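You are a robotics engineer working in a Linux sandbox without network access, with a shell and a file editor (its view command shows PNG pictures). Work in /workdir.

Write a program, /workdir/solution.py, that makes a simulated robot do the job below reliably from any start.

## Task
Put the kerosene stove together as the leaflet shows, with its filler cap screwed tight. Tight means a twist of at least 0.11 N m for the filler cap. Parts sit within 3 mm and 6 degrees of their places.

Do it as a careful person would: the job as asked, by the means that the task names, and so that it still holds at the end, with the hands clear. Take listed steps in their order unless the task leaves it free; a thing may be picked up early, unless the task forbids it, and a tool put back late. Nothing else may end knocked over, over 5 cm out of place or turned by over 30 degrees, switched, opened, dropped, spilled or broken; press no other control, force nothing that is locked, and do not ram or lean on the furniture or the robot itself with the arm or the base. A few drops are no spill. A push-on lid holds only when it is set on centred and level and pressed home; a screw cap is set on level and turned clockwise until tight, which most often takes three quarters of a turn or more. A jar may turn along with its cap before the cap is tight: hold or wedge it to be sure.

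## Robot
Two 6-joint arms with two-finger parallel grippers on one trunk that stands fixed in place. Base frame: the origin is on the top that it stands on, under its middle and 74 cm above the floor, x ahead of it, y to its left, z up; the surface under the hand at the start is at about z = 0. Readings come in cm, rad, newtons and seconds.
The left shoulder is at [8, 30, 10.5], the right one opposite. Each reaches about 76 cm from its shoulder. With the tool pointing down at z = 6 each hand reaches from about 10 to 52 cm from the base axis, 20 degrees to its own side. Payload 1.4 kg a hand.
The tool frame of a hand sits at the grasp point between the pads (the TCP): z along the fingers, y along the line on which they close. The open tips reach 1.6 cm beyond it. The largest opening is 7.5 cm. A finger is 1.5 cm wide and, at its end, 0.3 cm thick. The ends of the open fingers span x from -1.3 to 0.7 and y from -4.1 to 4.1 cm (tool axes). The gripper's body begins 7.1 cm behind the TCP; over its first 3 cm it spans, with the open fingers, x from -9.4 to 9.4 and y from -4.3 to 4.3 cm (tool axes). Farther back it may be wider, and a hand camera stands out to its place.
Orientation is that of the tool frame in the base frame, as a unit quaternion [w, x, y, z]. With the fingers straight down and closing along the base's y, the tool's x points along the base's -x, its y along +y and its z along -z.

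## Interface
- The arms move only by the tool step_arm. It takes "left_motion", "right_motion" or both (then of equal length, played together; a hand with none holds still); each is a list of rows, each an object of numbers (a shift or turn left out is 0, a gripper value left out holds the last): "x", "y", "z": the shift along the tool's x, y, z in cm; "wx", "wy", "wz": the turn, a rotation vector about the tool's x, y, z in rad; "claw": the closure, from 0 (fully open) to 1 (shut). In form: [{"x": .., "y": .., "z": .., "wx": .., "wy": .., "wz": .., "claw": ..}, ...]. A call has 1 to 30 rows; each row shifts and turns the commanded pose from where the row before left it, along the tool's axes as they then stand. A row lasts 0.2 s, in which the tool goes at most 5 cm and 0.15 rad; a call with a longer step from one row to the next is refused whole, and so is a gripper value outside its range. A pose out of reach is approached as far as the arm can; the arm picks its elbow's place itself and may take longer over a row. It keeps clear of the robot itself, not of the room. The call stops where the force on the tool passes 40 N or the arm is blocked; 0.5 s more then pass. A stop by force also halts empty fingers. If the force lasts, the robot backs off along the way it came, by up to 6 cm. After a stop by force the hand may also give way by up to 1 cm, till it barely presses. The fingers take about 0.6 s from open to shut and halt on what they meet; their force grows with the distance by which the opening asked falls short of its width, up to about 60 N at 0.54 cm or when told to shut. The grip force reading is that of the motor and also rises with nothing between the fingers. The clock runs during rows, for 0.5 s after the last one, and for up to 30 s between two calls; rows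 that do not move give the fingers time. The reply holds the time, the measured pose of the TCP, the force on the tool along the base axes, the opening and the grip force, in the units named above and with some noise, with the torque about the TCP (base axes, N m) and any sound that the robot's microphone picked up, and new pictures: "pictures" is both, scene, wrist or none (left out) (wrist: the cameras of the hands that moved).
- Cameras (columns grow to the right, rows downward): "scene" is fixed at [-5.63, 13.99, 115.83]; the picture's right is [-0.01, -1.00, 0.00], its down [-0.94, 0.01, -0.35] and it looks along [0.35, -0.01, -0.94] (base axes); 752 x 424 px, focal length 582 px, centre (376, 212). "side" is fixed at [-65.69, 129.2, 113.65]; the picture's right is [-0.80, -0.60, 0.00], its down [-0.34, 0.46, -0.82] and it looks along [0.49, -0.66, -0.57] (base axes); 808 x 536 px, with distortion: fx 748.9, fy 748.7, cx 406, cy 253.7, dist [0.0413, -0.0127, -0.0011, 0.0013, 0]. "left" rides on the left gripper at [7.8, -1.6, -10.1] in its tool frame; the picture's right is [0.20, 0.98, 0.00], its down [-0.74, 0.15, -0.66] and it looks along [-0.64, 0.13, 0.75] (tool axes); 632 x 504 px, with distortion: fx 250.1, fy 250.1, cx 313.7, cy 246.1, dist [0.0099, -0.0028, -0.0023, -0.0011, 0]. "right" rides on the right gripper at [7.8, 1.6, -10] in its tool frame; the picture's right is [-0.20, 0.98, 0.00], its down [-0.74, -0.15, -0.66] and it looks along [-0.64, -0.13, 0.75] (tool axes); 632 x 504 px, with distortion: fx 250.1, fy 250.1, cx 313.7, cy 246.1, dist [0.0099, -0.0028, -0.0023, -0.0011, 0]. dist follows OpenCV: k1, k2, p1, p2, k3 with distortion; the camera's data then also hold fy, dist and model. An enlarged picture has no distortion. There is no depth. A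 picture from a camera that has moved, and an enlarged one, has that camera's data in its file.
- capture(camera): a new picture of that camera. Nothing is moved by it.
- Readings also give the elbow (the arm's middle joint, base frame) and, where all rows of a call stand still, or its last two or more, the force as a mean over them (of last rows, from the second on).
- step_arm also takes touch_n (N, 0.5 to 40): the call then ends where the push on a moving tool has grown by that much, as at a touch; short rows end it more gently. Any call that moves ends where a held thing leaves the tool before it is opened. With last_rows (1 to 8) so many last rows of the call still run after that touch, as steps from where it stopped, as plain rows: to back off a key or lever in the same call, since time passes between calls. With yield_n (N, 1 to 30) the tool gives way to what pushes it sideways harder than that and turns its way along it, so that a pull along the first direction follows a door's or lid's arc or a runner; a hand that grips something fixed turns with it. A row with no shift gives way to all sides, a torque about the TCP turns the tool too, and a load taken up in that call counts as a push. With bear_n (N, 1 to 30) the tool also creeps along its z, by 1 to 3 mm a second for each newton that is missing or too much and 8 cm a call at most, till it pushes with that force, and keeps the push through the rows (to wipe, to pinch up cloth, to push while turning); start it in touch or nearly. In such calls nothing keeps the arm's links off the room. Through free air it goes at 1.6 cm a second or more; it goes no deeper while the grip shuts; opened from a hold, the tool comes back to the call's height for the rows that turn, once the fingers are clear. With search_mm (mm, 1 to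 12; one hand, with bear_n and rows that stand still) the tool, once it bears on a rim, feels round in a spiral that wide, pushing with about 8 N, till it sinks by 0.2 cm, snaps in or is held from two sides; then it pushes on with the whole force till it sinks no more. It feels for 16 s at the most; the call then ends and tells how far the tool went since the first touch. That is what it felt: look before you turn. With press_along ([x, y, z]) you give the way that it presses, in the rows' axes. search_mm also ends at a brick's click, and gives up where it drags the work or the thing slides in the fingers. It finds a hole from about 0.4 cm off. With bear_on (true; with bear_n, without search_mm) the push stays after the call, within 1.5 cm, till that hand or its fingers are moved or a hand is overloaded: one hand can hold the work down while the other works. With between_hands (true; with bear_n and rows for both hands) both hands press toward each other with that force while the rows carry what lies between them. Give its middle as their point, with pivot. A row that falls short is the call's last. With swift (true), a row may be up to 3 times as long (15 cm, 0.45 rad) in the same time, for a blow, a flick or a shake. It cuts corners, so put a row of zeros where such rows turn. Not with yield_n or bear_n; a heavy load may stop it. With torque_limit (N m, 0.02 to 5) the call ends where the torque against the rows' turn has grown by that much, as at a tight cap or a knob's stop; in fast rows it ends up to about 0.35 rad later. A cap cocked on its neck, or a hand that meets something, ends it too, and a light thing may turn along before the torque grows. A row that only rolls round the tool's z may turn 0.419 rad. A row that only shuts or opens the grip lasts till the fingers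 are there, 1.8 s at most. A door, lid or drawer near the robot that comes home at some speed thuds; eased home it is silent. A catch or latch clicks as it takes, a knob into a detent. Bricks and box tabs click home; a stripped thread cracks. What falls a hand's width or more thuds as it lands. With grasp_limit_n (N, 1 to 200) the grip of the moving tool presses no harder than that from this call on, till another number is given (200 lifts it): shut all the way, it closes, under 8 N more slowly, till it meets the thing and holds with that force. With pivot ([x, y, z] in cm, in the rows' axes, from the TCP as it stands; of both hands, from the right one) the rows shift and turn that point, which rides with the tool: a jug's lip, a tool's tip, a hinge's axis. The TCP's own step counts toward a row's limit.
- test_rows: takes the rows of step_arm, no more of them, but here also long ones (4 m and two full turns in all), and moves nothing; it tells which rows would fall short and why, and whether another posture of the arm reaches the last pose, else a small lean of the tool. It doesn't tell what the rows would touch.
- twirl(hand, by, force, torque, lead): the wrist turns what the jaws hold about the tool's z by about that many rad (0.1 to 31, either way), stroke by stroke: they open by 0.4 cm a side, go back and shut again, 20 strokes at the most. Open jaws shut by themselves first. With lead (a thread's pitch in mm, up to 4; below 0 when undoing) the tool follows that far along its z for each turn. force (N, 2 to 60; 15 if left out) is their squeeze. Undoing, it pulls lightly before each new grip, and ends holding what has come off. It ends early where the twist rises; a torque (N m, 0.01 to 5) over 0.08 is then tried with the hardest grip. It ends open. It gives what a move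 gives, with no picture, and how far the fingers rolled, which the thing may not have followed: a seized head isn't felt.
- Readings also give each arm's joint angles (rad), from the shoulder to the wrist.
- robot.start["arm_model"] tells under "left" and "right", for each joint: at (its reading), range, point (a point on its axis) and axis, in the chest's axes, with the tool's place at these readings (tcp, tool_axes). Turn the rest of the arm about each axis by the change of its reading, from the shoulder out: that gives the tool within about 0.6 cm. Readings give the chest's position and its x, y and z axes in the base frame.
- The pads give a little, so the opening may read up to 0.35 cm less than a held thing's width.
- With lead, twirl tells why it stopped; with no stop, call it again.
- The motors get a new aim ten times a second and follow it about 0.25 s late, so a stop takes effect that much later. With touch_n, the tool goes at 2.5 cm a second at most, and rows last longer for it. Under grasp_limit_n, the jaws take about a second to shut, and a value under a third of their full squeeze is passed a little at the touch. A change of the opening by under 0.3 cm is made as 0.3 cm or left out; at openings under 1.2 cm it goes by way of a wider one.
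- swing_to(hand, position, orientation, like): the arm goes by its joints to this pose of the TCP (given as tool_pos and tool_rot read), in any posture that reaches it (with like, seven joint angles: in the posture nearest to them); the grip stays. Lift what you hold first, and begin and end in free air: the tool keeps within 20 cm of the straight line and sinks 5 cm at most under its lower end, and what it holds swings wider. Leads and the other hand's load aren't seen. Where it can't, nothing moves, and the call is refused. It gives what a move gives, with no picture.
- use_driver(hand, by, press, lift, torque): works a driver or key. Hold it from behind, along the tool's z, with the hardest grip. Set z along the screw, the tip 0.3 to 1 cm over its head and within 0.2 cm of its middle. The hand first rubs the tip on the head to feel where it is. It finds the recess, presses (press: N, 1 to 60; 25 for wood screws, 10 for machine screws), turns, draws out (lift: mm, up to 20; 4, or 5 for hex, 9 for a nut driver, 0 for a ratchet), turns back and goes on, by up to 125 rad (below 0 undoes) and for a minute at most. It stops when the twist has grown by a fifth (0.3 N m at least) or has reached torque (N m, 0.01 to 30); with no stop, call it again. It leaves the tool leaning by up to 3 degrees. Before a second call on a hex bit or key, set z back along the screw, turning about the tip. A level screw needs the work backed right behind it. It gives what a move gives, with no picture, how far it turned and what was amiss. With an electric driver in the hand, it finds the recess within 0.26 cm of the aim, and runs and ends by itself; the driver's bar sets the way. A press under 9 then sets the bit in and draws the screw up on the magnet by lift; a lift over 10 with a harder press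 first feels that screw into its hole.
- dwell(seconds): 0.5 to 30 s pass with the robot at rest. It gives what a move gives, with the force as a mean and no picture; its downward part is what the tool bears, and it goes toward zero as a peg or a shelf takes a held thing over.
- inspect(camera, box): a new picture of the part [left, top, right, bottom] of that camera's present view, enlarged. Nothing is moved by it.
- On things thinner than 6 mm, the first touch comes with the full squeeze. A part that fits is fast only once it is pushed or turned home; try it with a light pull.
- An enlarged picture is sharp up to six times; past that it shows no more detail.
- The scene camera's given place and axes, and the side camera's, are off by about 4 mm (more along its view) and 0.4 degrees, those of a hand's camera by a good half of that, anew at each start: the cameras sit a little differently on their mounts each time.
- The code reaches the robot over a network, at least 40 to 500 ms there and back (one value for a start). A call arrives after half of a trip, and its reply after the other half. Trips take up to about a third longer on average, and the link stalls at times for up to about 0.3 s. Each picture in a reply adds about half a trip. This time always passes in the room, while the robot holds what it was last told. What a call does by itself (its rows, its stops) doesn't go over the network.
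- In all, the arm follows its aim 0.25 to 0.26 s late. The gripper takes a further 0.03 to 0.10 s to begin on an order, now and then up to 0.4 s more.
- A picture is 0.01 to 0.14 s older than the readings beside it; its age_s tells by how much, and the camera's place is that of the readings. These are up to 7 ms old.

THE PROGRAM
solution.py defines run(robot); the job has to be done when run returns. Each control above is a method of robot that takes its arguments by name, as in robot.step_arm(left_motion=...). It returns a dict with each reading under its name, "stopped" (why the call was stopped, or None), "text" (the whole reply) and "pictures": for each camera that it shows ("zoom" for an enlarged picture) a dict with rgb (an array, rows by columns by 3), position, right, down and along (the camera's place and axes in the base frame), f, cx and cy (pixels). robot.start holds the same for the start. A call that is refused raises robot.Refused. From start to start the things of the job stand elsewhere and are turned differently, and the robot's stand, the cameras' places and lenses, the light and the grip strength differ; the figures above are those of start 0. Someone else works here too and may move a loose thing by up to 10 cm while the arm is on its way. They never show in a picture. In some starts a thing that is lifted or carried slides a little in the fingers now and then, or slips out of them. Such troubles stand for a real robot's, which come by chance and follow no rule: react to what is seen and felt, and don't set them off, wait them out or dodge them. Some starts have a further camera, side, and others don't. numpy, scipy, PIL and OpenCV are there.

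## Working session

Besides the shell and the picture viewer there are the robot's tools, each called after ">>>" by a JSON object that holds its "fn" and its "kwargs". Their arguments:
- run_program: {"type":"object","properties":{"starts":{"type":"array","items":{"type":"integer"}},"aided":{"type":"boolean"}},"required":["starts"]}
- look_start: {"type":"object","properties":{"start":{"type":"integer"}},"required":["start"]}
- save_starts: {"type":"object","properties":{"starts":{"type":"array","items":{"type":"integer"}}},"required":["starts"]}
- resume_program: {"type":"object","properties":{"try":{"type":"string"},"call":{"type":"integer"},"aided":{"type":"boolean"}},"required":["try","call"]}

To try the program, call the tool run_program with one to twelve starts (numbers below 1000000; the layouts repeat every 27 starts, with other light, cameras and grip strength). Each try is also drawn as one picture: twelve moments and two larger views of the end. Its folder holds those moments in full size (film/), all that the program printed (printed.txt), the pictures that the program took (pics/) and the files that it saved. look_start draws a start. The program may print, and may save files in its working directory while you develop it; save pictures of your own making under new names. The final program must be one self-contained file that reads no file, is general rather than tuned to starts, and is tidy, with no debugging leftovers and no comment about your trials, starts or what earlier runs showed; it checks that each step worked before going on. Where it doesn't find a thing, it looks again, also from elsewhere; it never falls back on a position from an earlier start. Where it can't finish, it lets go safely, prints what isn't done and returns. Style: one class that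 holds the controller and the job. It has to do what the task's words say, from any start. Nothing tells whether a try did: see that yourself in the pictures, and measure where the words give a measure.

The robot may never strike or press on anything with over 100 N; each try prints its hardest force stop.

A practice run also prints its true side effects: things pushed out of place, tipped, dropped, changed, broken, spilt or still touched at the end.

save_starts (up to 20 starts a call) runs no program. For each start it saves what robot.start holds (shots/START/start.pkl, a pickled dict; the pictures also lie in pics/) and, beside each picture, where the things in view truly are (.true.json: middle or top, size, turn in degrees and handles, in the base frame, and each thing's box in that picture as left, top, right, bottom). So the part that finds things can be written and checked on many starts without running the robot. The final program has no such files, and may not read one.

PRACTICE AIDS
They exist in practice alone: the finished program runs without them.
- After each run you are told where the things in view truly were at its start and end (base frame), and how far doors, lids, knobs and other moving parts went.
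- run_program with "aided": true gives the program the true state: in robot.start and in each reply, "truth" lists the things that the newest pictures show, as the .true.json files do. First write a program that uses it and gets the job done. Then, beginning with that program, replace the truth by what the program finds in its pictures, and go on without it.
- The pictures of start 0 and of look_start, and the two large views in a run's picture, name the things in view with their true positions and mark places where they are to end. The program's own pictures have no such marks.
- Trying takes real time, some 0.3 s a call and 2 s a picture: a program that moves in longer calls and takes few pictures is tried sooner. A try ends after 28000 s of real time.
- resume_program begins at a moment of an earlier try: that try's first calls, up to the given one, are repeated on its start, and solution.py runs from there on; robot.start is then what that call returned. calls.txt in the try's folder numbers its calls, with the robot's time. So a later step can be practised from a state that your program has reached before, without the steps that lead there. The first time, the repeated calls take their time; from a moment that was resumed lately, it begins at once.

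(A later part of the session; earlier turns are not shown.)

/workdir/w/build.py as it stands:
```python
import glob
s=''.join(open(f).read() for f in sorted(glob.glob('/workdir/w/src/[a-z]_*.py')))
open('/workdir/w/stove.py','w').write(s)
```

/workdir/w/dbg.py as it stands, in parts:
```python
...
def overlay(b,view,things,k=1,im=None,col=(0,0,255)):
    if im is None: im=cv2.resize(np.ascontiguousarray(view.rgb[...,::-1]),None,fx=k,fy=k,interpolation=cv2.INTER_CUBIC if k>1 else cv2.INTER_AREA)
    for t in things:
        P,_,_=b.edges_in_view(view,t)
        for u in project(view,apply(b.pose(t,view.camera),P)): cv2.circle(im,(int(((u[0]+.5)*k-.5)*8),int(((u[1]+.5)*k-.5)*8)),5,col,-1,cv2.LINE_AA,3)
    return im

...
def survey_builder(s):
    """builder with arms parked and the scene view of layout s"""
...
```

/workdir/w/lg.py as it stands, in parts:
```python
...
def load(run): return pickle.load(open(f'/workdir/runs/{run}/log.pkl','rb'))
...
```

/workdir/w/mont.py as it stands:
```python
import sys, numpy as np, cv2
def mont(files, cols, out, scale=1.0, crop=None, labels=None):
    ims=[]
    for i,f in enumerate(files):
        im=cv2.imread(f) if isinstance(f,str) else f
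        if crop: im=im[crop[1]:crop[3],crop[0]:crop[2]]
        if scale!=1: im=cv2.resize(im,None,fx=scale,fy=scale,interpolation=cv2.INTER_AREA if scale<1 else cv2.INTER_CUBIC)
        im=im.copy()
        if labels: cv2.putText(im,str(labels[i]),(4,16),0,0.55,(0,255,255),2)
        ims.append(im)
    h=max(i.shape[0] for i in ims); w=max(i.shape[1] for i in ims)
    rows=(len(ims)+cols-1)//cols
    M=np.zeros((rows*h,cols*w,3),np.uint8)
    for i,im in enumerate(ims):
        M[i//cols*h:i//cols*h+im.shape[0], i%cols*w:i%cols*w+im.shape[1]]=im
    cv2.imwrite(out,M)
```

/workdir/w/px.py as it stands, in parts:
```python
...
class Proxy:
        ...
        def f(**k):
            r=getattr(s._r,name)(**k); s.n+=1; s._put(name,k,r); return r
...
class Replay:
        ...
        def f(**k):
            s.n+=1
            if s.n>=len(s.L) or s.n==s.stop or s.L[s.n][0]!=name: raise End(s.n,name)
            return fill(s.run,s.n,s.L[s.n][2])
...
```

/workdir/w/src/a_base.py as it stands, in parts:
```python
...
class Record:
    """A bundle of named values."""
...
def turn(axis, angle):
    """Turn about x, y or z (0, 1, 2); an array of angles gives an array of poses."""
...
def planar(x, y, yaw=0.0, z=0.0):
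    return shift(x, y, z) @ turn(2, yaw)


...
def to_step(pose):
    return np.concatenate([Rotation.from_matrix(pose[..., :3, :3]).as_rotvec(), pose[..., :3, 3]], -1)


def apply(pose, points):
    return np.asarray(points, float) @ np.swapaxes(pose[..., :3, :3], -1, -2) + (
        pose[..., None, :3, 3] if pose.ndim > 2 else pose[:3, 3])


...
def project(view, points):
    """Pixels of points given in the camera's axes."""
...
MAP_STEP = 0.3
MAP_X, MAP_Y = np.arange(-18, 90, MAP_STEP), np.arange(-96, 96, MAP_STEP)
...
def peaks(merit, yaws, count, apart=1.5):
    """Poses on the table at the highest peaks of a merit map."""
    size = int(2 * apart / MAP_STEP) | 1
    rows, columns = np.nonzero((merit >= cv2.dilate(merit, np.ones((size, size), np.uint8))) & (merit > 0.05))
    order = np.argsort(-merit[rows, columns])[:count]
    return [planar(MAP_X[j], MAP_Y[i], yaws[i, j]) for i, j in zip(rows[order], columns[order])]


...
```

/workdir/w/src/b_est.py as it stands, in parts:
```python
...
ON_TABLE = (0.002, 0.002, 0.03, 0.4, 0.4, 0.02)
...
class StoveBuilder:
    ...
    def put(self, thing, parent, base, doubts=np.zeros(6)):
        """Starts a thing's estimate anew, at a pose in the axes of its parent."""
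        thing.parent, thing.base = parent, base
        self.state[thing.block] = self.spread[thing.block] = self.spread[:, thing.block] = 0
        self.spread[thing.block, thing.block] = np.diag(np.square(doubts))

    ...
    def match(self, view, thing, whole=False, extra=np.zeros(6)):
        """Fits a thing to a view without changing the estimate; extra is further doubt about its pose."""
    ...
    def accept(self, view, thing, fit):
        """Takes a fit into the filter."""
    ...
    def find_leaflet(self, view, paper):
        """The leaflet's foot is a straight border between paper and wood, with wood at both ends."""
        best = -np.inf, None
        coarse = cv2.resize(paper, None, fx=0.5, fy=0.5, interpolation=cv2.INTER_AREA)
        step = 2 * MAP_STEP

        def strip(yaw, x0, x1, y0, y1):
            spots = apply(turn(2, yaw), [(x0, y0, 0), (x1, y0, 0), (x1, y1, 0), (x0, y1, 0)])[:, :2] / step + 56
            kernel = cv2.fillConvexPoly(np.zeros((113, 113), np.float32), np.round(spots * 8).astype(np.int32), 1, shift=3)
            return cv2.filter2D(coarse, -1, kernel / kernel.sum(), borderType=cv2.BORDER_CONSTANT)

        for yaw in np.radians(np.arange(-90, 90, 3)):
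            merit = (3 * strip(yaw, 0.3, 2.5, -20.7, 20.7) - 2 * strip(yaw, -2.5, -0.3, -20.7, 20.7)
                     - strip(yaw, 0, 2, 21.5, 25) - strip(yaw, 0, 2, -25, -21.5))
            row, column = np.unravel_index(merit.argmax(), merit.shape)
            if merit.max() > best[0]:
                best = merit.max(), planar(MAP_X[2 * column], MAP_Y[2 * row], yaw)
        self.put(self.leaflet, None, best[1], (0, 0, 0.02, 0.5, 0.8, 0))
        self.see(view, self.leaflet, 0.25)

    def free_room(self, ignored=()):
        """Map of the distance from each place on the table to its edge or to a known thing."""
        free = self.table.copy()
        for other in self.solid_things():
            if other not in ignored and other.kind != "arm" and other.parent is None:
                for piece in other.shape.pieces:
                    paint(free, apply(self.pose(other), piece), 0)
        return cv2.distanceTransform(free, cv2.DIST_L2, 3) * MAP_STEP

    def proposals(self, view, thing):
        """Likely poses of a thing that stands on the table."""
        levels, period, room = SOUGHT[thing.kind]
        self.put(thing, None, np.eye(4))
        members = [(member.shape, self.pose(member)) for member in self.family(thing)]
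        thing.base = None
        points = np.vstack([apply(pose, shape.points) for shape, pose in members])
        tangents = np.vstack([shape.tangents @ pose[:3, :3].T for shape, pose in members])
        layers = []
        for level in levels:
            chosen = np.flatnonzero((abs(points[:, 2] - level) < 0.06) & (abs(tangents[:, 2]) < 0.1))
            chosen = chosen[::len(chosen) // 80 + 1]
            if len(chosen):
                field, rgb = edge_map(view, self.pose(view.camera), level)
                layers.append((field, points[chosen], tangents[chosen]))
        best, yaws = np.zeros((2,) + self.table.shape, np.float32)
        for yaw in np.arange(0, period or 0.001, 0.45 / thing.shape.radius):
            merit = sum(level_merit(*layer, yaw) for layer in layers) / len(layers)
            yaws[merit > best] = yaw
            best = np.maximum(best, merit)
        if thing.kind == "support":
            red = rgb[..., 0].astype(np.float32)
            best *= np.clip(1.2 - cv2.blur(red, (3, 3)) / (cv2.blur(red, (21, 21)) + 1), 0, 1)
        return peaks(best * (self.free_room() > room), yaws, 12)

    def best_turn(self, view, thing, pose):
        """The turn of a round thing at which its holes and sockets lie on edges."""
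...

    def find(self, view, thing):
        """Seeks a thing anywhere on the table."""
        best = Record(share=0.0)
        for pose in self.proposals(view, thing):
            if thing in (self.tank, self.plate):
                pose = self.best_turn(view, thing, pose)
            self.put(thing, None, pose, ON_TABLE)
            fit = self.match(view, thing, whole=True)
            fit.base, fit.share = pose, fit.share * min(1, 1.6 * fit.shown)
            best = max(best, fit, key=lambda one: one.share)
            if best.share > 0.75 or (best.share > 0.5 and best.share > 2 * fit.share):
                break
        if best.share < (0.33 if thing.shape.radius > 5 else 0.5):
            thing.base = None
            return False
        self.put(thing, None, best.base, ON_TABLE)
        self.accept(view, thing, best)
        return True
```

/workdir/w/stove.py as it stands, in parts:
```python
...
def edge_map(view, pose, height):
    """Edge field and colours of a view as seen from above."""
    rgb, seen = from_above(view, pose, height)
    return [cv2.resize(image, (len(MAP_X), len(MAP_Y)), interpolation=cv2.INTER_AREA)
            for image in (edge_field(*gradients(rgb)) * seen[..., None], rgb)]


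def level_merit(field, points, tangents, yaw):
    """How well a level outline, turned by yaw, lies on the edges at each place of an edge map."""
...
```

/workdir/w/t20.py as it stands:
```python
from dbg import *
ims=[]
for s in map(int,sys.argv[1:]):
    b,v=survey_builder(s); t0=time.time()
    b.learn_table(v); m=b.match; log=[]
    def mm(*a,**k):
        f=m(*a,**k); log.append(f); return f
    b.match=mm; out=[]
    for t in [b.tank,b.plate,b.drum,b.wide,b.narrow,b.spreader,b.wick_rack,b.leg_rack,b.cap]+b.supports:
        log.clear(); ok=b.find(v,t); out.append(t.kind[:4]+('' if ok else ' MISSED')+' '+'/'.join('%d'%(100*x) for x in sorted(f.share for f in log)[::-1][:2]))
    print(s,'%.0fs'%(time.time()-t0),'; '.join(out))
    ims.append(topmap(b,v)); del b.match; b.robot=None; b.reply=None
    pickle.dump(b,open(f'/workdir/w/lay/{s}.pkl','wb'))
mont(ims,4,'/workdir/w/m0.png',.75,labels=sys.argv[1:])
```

View /workdir/w/m0.png

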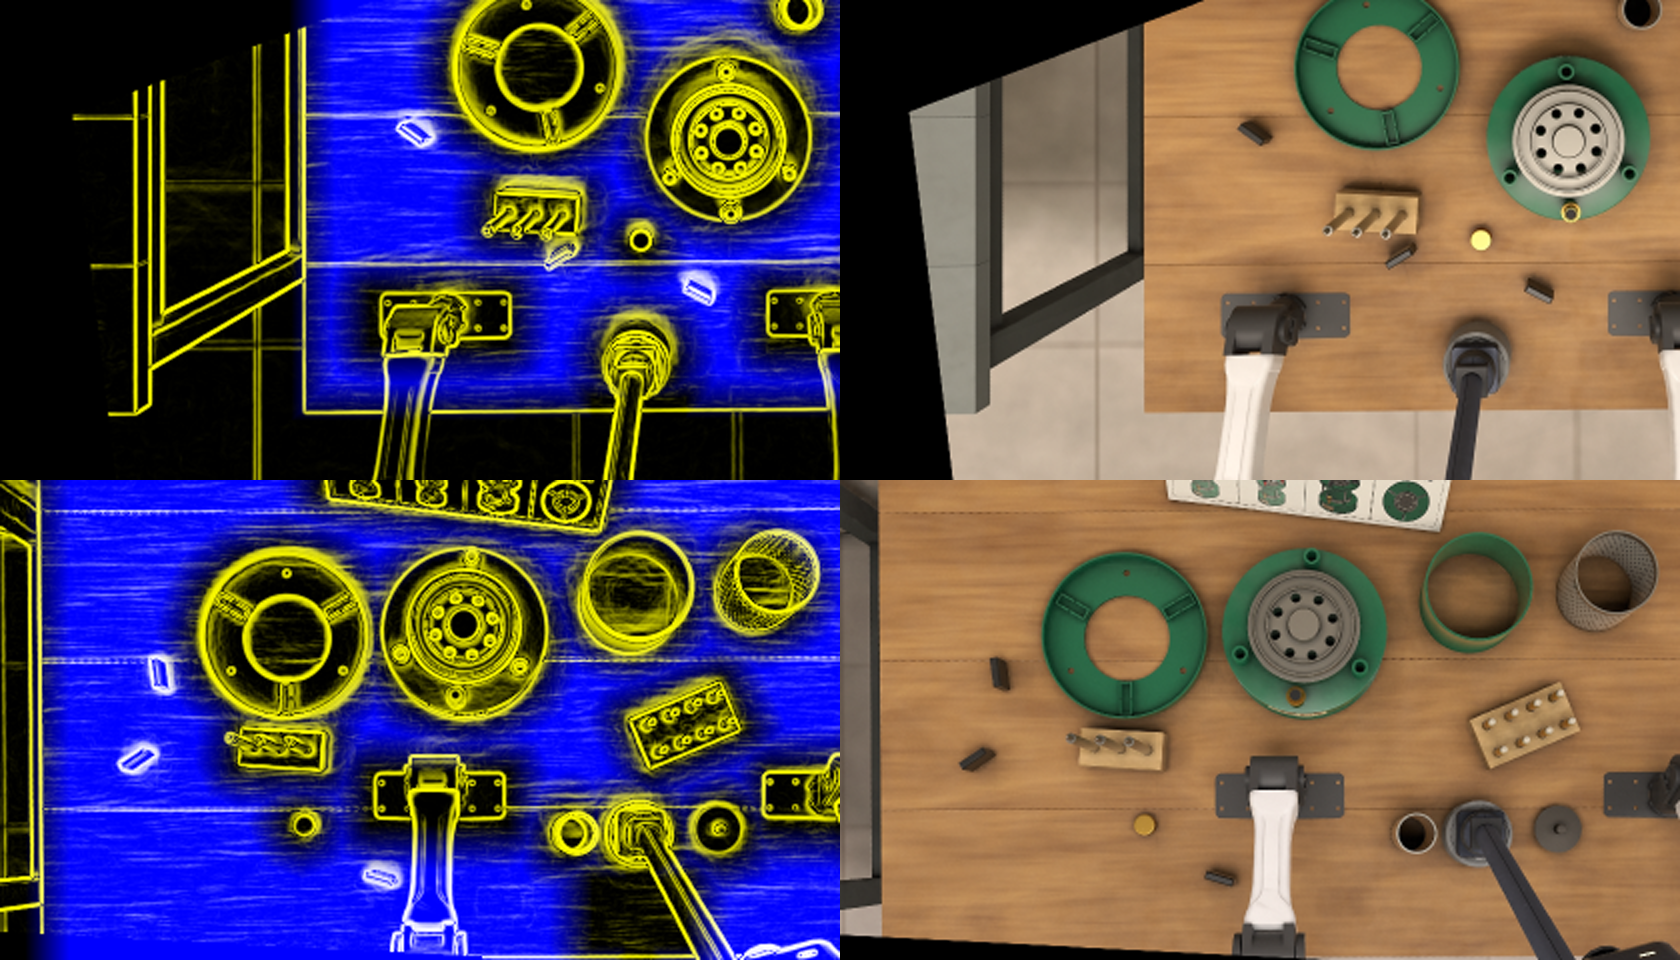

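```bash
cd /workdir; python3 - <<'E'
s=open('w/src/b_est.py').read()
s=s.replace('''            red = rgb[..., 0].astype(np.float32)
            best *= np.clip(1.2 - cv2.blur(red, (3, 3)) / (cv2.blur(red, (21, 21)) + 1), 0, 1)
''','''            red = cv2.blur(rgb[..., 0].astype(np.float32), (3, 3)) + 1
            best *= 1 - red / cv2.morphologyEx(red, cv2.MORPH_CLOSE, np.ones((17, 17), np.uint8))
''')
i=s.index('        best = -np.inf, None\n'); j=s.index('    def free_room')
s=s[:i]+'''        coarse = cv2.resize(paper, None, fx=0.5, fy=0.5, interpolation=cv2.INTER_AREA)
        found = []
        for yaw in np.radians(np.arange(-90, 90, 3)):
            kernel = np.zeros((113, 113), np.float32)
            for weight, x0, x1, y0, y1 in ((3, 0.3, 2.5, -20.7, 20.7), (-2, -2.5, -0.3, -20.7, 20.7),
                                           (-1, 0, 2, 21.5, 25), (-1, 0, 2, -25, -21.5)):
                spots = apply(turn(2, yaw), [(x0, y0, 0), (x1, y0, 0), (x1, y1, 0), (x0, y1, 0)])[:, :2] / MAP_STEP / 2 + 56
                strip = cv2.fillConvexPoly(np.zeros_like(kernel), np.round(spots * 8).astype(np.int32), 1, shift=3)
                kernel += weight * strip / strip.sum()
            merit = cv2.filter2D(coarse, -1, kernel, borderType=cv2.BORDER_CONSTANT)
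            row, column = np.unravel_index(merit.argmax(), merit.shape)
            found.append((merit.max(), planar(MAP_X[2 * column], MAP_Y[2 * row], yaw)))
        poses = [pose for _, pose in sorted(found, key=lambda one: -one[0])[:8]]
        self.choose(view, self.leaflet, poses, (0, 0, 0.02, 0.5, 0.8, 0), 0)

'''+s[j:]
i=s.index('    def find(self')
s=s[:i]+'''    def choose(self, view, thing, poses, doubts, least):
        """Takes the one of these poses that fits the view best, if it fits well enough."""
        best = Record(share=-1.0)
        for pose in poses:
            self.put(thing, None, pose, doubts)
            fit = self.match(view, thing, whole=True)
            fit.base, fit.share = pose, fit.share * min(1, 2.5 * fit.shown)
            best = max(best, fit, key=lambda one: one.share)
            if best.share > 0.75 or (best.share > 0.5 and best.share > 2 * fit.share):
                break
        if best.share <= least:
            thing.base = None
            return False
        self.put(thing, None, best.base, doubts)
        self.accept(view, thing, best)
        return True

    def find(self, view, thing):
        """Seeks a thing anywhere on the table."""
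        poses = self.proposals(view, thing)
        if thing in (self.tank, self.plate):
            poses = (self.best_turn(view, thing, pose) for pose in poses[:3])
        return self.choose(view, thing, poses, ON_TABLE, 0.33 if thing.shape.radius > 5 else 0.5)
'''
open('w/src/b_est.py','w').write(s)
E
sed -i 's/(merit > 0.05))/(merit > 0.03))/' w/src/a_base.py
python3 w/build.py; cd w; python3 t20.py 0 1 2 3 4 5 6 7 8 9 10 11 12 13 14 15 19 21 23 | cut -c1-200; python3 - <<'E'
from dbg import *
for s in (0,1,2,3,4,5,6,7,8,9,10,11,12,13,14,15,19,21,23):
    b=pickle.load(open(f'lay/{s}.pkl','rb')); print(s,np.round(to_step(b.pose(b.leaflet))[2:5],2),end='; ')
E
```

```text
0 5s tank 86; plat 91; drum 46/43; wide 59/20; narr 77; spre 87; wick 58/40; leg  75; cap 81; supp 73/66; supp 66/30; supp MISSED 30/29
1 6s tank 85; plat 83; drum 48/22; wide 69/27; narr 88; spre 79; wick 51/40; leg  74/12; cap 76; supp 77/70; supp 70/67; supp 67/19
2 5s tank 86; plat 83; drum 49/47; wide 68/21; narr 90; spre 82; wick 57/44; leg  77; cap 72/35; supp 78; supp 79; supp 82
3 6s tank 77; plat 86; drum 45/23; wide 48/23; narr 83; spre 86; wick 55/46; leg  71/47; cap 78; supp 80; supp 88/44; supp 87/44
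4 6s tank 78; plat 85; drum 45/28; wide 50/30; narr 90; spre 76; wick 55/43; leg  70/47; cap 88; supp 78; supp 81; supp 72/0
5 6s tank 89; plat 88; drum 45/23; wide 85; narr 86; spre 98; wick 61/43; leg  64/37; cap 82; supp 74/72; supp 78/72; supp 73/41
6 6s tank 88; plat 88; drum 51/49; wide 57/34; narr 76; spre 86; wick 68/51; leg  76; cap 66/31; supp 76; supp 81; supp 78
7 5s tank 85; plat 75; drum 55/26; wide 63/60; narr 89; spre 85; wick 61/47; leg  79; cap 66/0; supp 82; supp 79/73; supp 82/73
8 5s tank 87; plat 90; drum 53/21; wide 89; narr 80; spre 92; wick 63/45; leg  73/46; cap 77; supp 82/0; supp 80/0; supp 80/39
9 6s tank 82; plat 82; drum 47/21; wide 54/30; narr 73/37; spre 86; wick 56/41; leg  68/49; cap 85; supp 90; supp 80; supp 89/0
10 4s tank 77; plat 90; drum 53/18; wide 53/28; narr 84; spre 88; wick 58/44; leg  84; cap 86; supp MISSED 42/38; supp MISSED 42/38; supp MISSED 42/38
11 6s tank 83; plat 83; drum 47/42; wide 60/27; narr 87; spre 85; wick 63/47; leg  68/45; cap 85; supp 78; supp 70/0; supp 87/42
12 8s tank 80; plat 87; drum 48/21; wide 62/27; narr 84; spre 93; wick 63/47; leg  78; cap 82; supp 78/44; supp 70/44; supp 75/44
13 7s tank 89; plat 87; drum 52/23; wide 59/31; narr 77; spre 85; wick 66/51; leg  76; cap 78; supp 75/73; supp 74/73; supp 73/22
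14 5s tank 82; plat 82; drum 52/28; wide 55/52; narr 90; spre 74/0; wick 54/42; leg  80; cap 80; supp 81; supp 83; supp 71/44
15 5s tank 82; plat 88; drum 47/26; wide 48/29; narr 78; spre 86; wick 55/41; leg  74/46; cap 67/0; supp 95/70; supp 75/70; supp 70/0
19 5s tank 82; plat 87; drum 45/40; wide 70/38; narr 88; spre 90; wick 64/49; leg  70/45; cap 91/0; supp 81; supp 69/0; supp 72/0
21 9s tank 77; plat 94; drum 87; wide 94; narr 82; spre 92; wick 70/51; leg  83; cap 88; supp 69/30; supp MISSED 29/26; supp MISSED 29/26
23 5s tank 79; plat 85; drum 57/25; wide 58/23; narr 89; spre 88; wick 49/40; leg  79; cap 76; supp 80; supp 78; supp 90/12
0 [ 0.01 58.49 11.87]; 1 [ 0.06 57.58 27.83]; 2 [  0.01  60.2  -26.78]; 3 [-0.07 56.88 14.17]; 4 [-0.08 58.79 13.85]; 5 [ -0.02  57.11 -22.22]; 6 [-0.05 55.55 -1.77]; 7 [  0.03  56.03 -27.49]; 8 [ 0.05 51.4  30.51]; 9 [-0.01 55.1  38.58]; 10 [  0.03  59.91 -23.09]; 11 [ 0.02 59.76 25.9 ]; 12 [ 0.02 59.07 24.87]; 13 [  0.05  58.69 -10.39]; 14 [-0.04 57.92 11.85]; 15 [-0.   56.59 -1.52]; 19 [-0.78 60.28 -3.23]; 21 [-0.12 49.79 26.72]; 23 [-0.82 56.81 -7.66]; 
```

```bash
cd /workdir/w; python3 - <<'E'
from dbg import *
ims=[]
for s in (10,21):
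    _,v=survey_builder(s); b=pickle.load(open(f'lay/{s}.pkl','rb')); v.camera=b.scene
    t=b.supports[1]
    P=b.proposals(v,t); print([np.round(p[:2,3]).tolist() for p in P])
    for p in P[:4]:
        b.put(t,None,p,ON_TABLE); f=b.match(v,t); u=np.clip(project(v,b.pose(t,b.scene)[:3,3]).astype(int),60,None)
        im0=overlay(b,v,[t],4)
        if f.share>0: b.accept(v,t,f)
        im=overlay(b,v,[t],4,im0,(0,255,0))[4*u[1]-220:4*u[1]+220,4*u[0]-220:4*u[0]+220]
        print(s,p[:2,3],round(f.share,2),round(f.shown,2)); ims.append(im.copy())
mont(ims,4,'m0.png',.8)
E
```

```text
[[82.0, -53.0], [32.0, -79.0], [82.0, -66.0], [82.0, -64.0], [82.0, -68.0], [82.0, -60.0], [82.0, -58.0], [64.0, -79.0], [82.0, -70.0], [41.0, -79.0], [44.0, -79.0], [1.0, 35.0]]
10 [ 81.6 -53.1] 0.37 0.85
10 [ 31.8 -79.2] 0.27 1.0
10 [ 81.6 -66. ] 0.4 1.0
10 [ 81.6 -63.9] 0.37 1.0
[[-17.0, -19.0], [17.0, -41.0], [43.0, -41.0], [-4.0, 90.0], [42.0, 91.0], [-1.0, 90.0], [34.0, 91.0], [31.0, -41.0], [22.0, 91.0], [26.0, 91.0], [35.0, -41.0], [18.0, 91.0]]
21 [-16.8 -18.6] 0.0 0.0
21 [ 16.5 -40.8] 0.26 1.0
21 [ 42.6 -40.8] 0.26 1.0
21 [-3.9 90.3] 0.25 1.0
```

```bash
cd /workdir/w; python3 - <<'E'
from dbg import *
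import stove
_,v=survey_builder(10); b=pickle.load(open(f'lay/10.pkl','rb')); v.camera=b.scene
t=b.supports[1]; keep={}
old=stove.peaks
def pk(m,y,c): keep['m']=m; return old(m,y,c)
stove.peaks=pk
b.proposals(v,t); m=keep['m']; print(m.max(),m.dtype)
f,rgb=edge_map(v,b.pose(b.scene),3.3)
sh=t.shape; ch=(abs(sh.points[:,2]-3.3)<.06)&(abs(sh.tangents[:,2])<.1); print(ch.sum())
M=np.max([level_merit(f,sh.points[ch],sh.tangents[ch],y) for y in np.arange(0,np.pi,.2)],0)
o=lambda x: np.ascontiguousarray(np.clip(x*255,0,255).astype(np.uint8).T[::-1,::-1])
mont([cv2.cvtColor(o(x),cv2.COLOR_GRAY2BGR) for x in (m,M)],2,'m0.png',1.4)
E
```

```text
0.6038277 float32
52
```

View /workdir/w/m0.png

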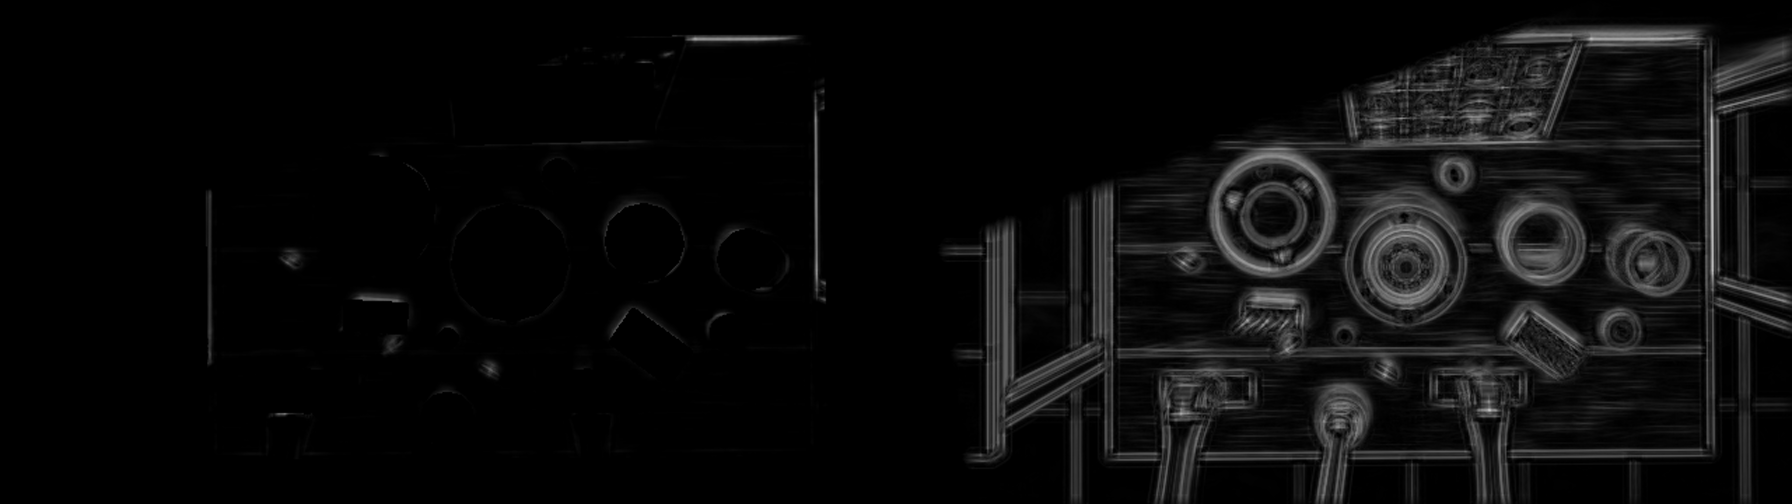

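```bash
cd /workdir; python3 - <<'E'
s=open('w/src/b_est.py').read()
s=s.replace('''        """Map of the distance from each place on the table to its edge or to a known thing."""
        free = self.table.copy()
''','''        """Map of the distance from each place well within the table to the nearest known thing."""
        free = np.ones_like(self.table)
''').replace('''        return cv2.distanceTransform(free, cv2.DIST_L2, 3) * MAP_STEP
''','''        within = cv2.distanceTransform(self.table, cv2.DIST_L2, 3) * MAP_STEP > 4
        return cv2.distanceTransform(free, cv2.DIST_L2, 3) * MAP_STEP * within
''')
open('w/src/b_est.py','w').write(s)
E
python3 w/build.py; cd w; python3 t20.py 0 1 2 3 4 5 6 7 8 9 10 11 12 13 14 15 19 21 23 | grep -E "MISS|^(10|21|8) "
```

```text
8 7s tank 87; plat 90; drum 53/21; wide 89; narr 80; spre 92; wick 63/45; leg  73/46; cap 77; supp 82; supp 80; supp 80/24
10 6s tank 77; plat 90; drum 53/18; wide 53/28; narr 84; spre 88; wick 58/44; leg  84; cap 86; supp 81/35; supp 79/35; supp 83/35
21 6s tank 77; plat 94; drum 87; wide 94; narr 82; spre 92; wick 70/51; leg  83; cap 88; supp 73/69; supp 69/0; supp 87/0
```

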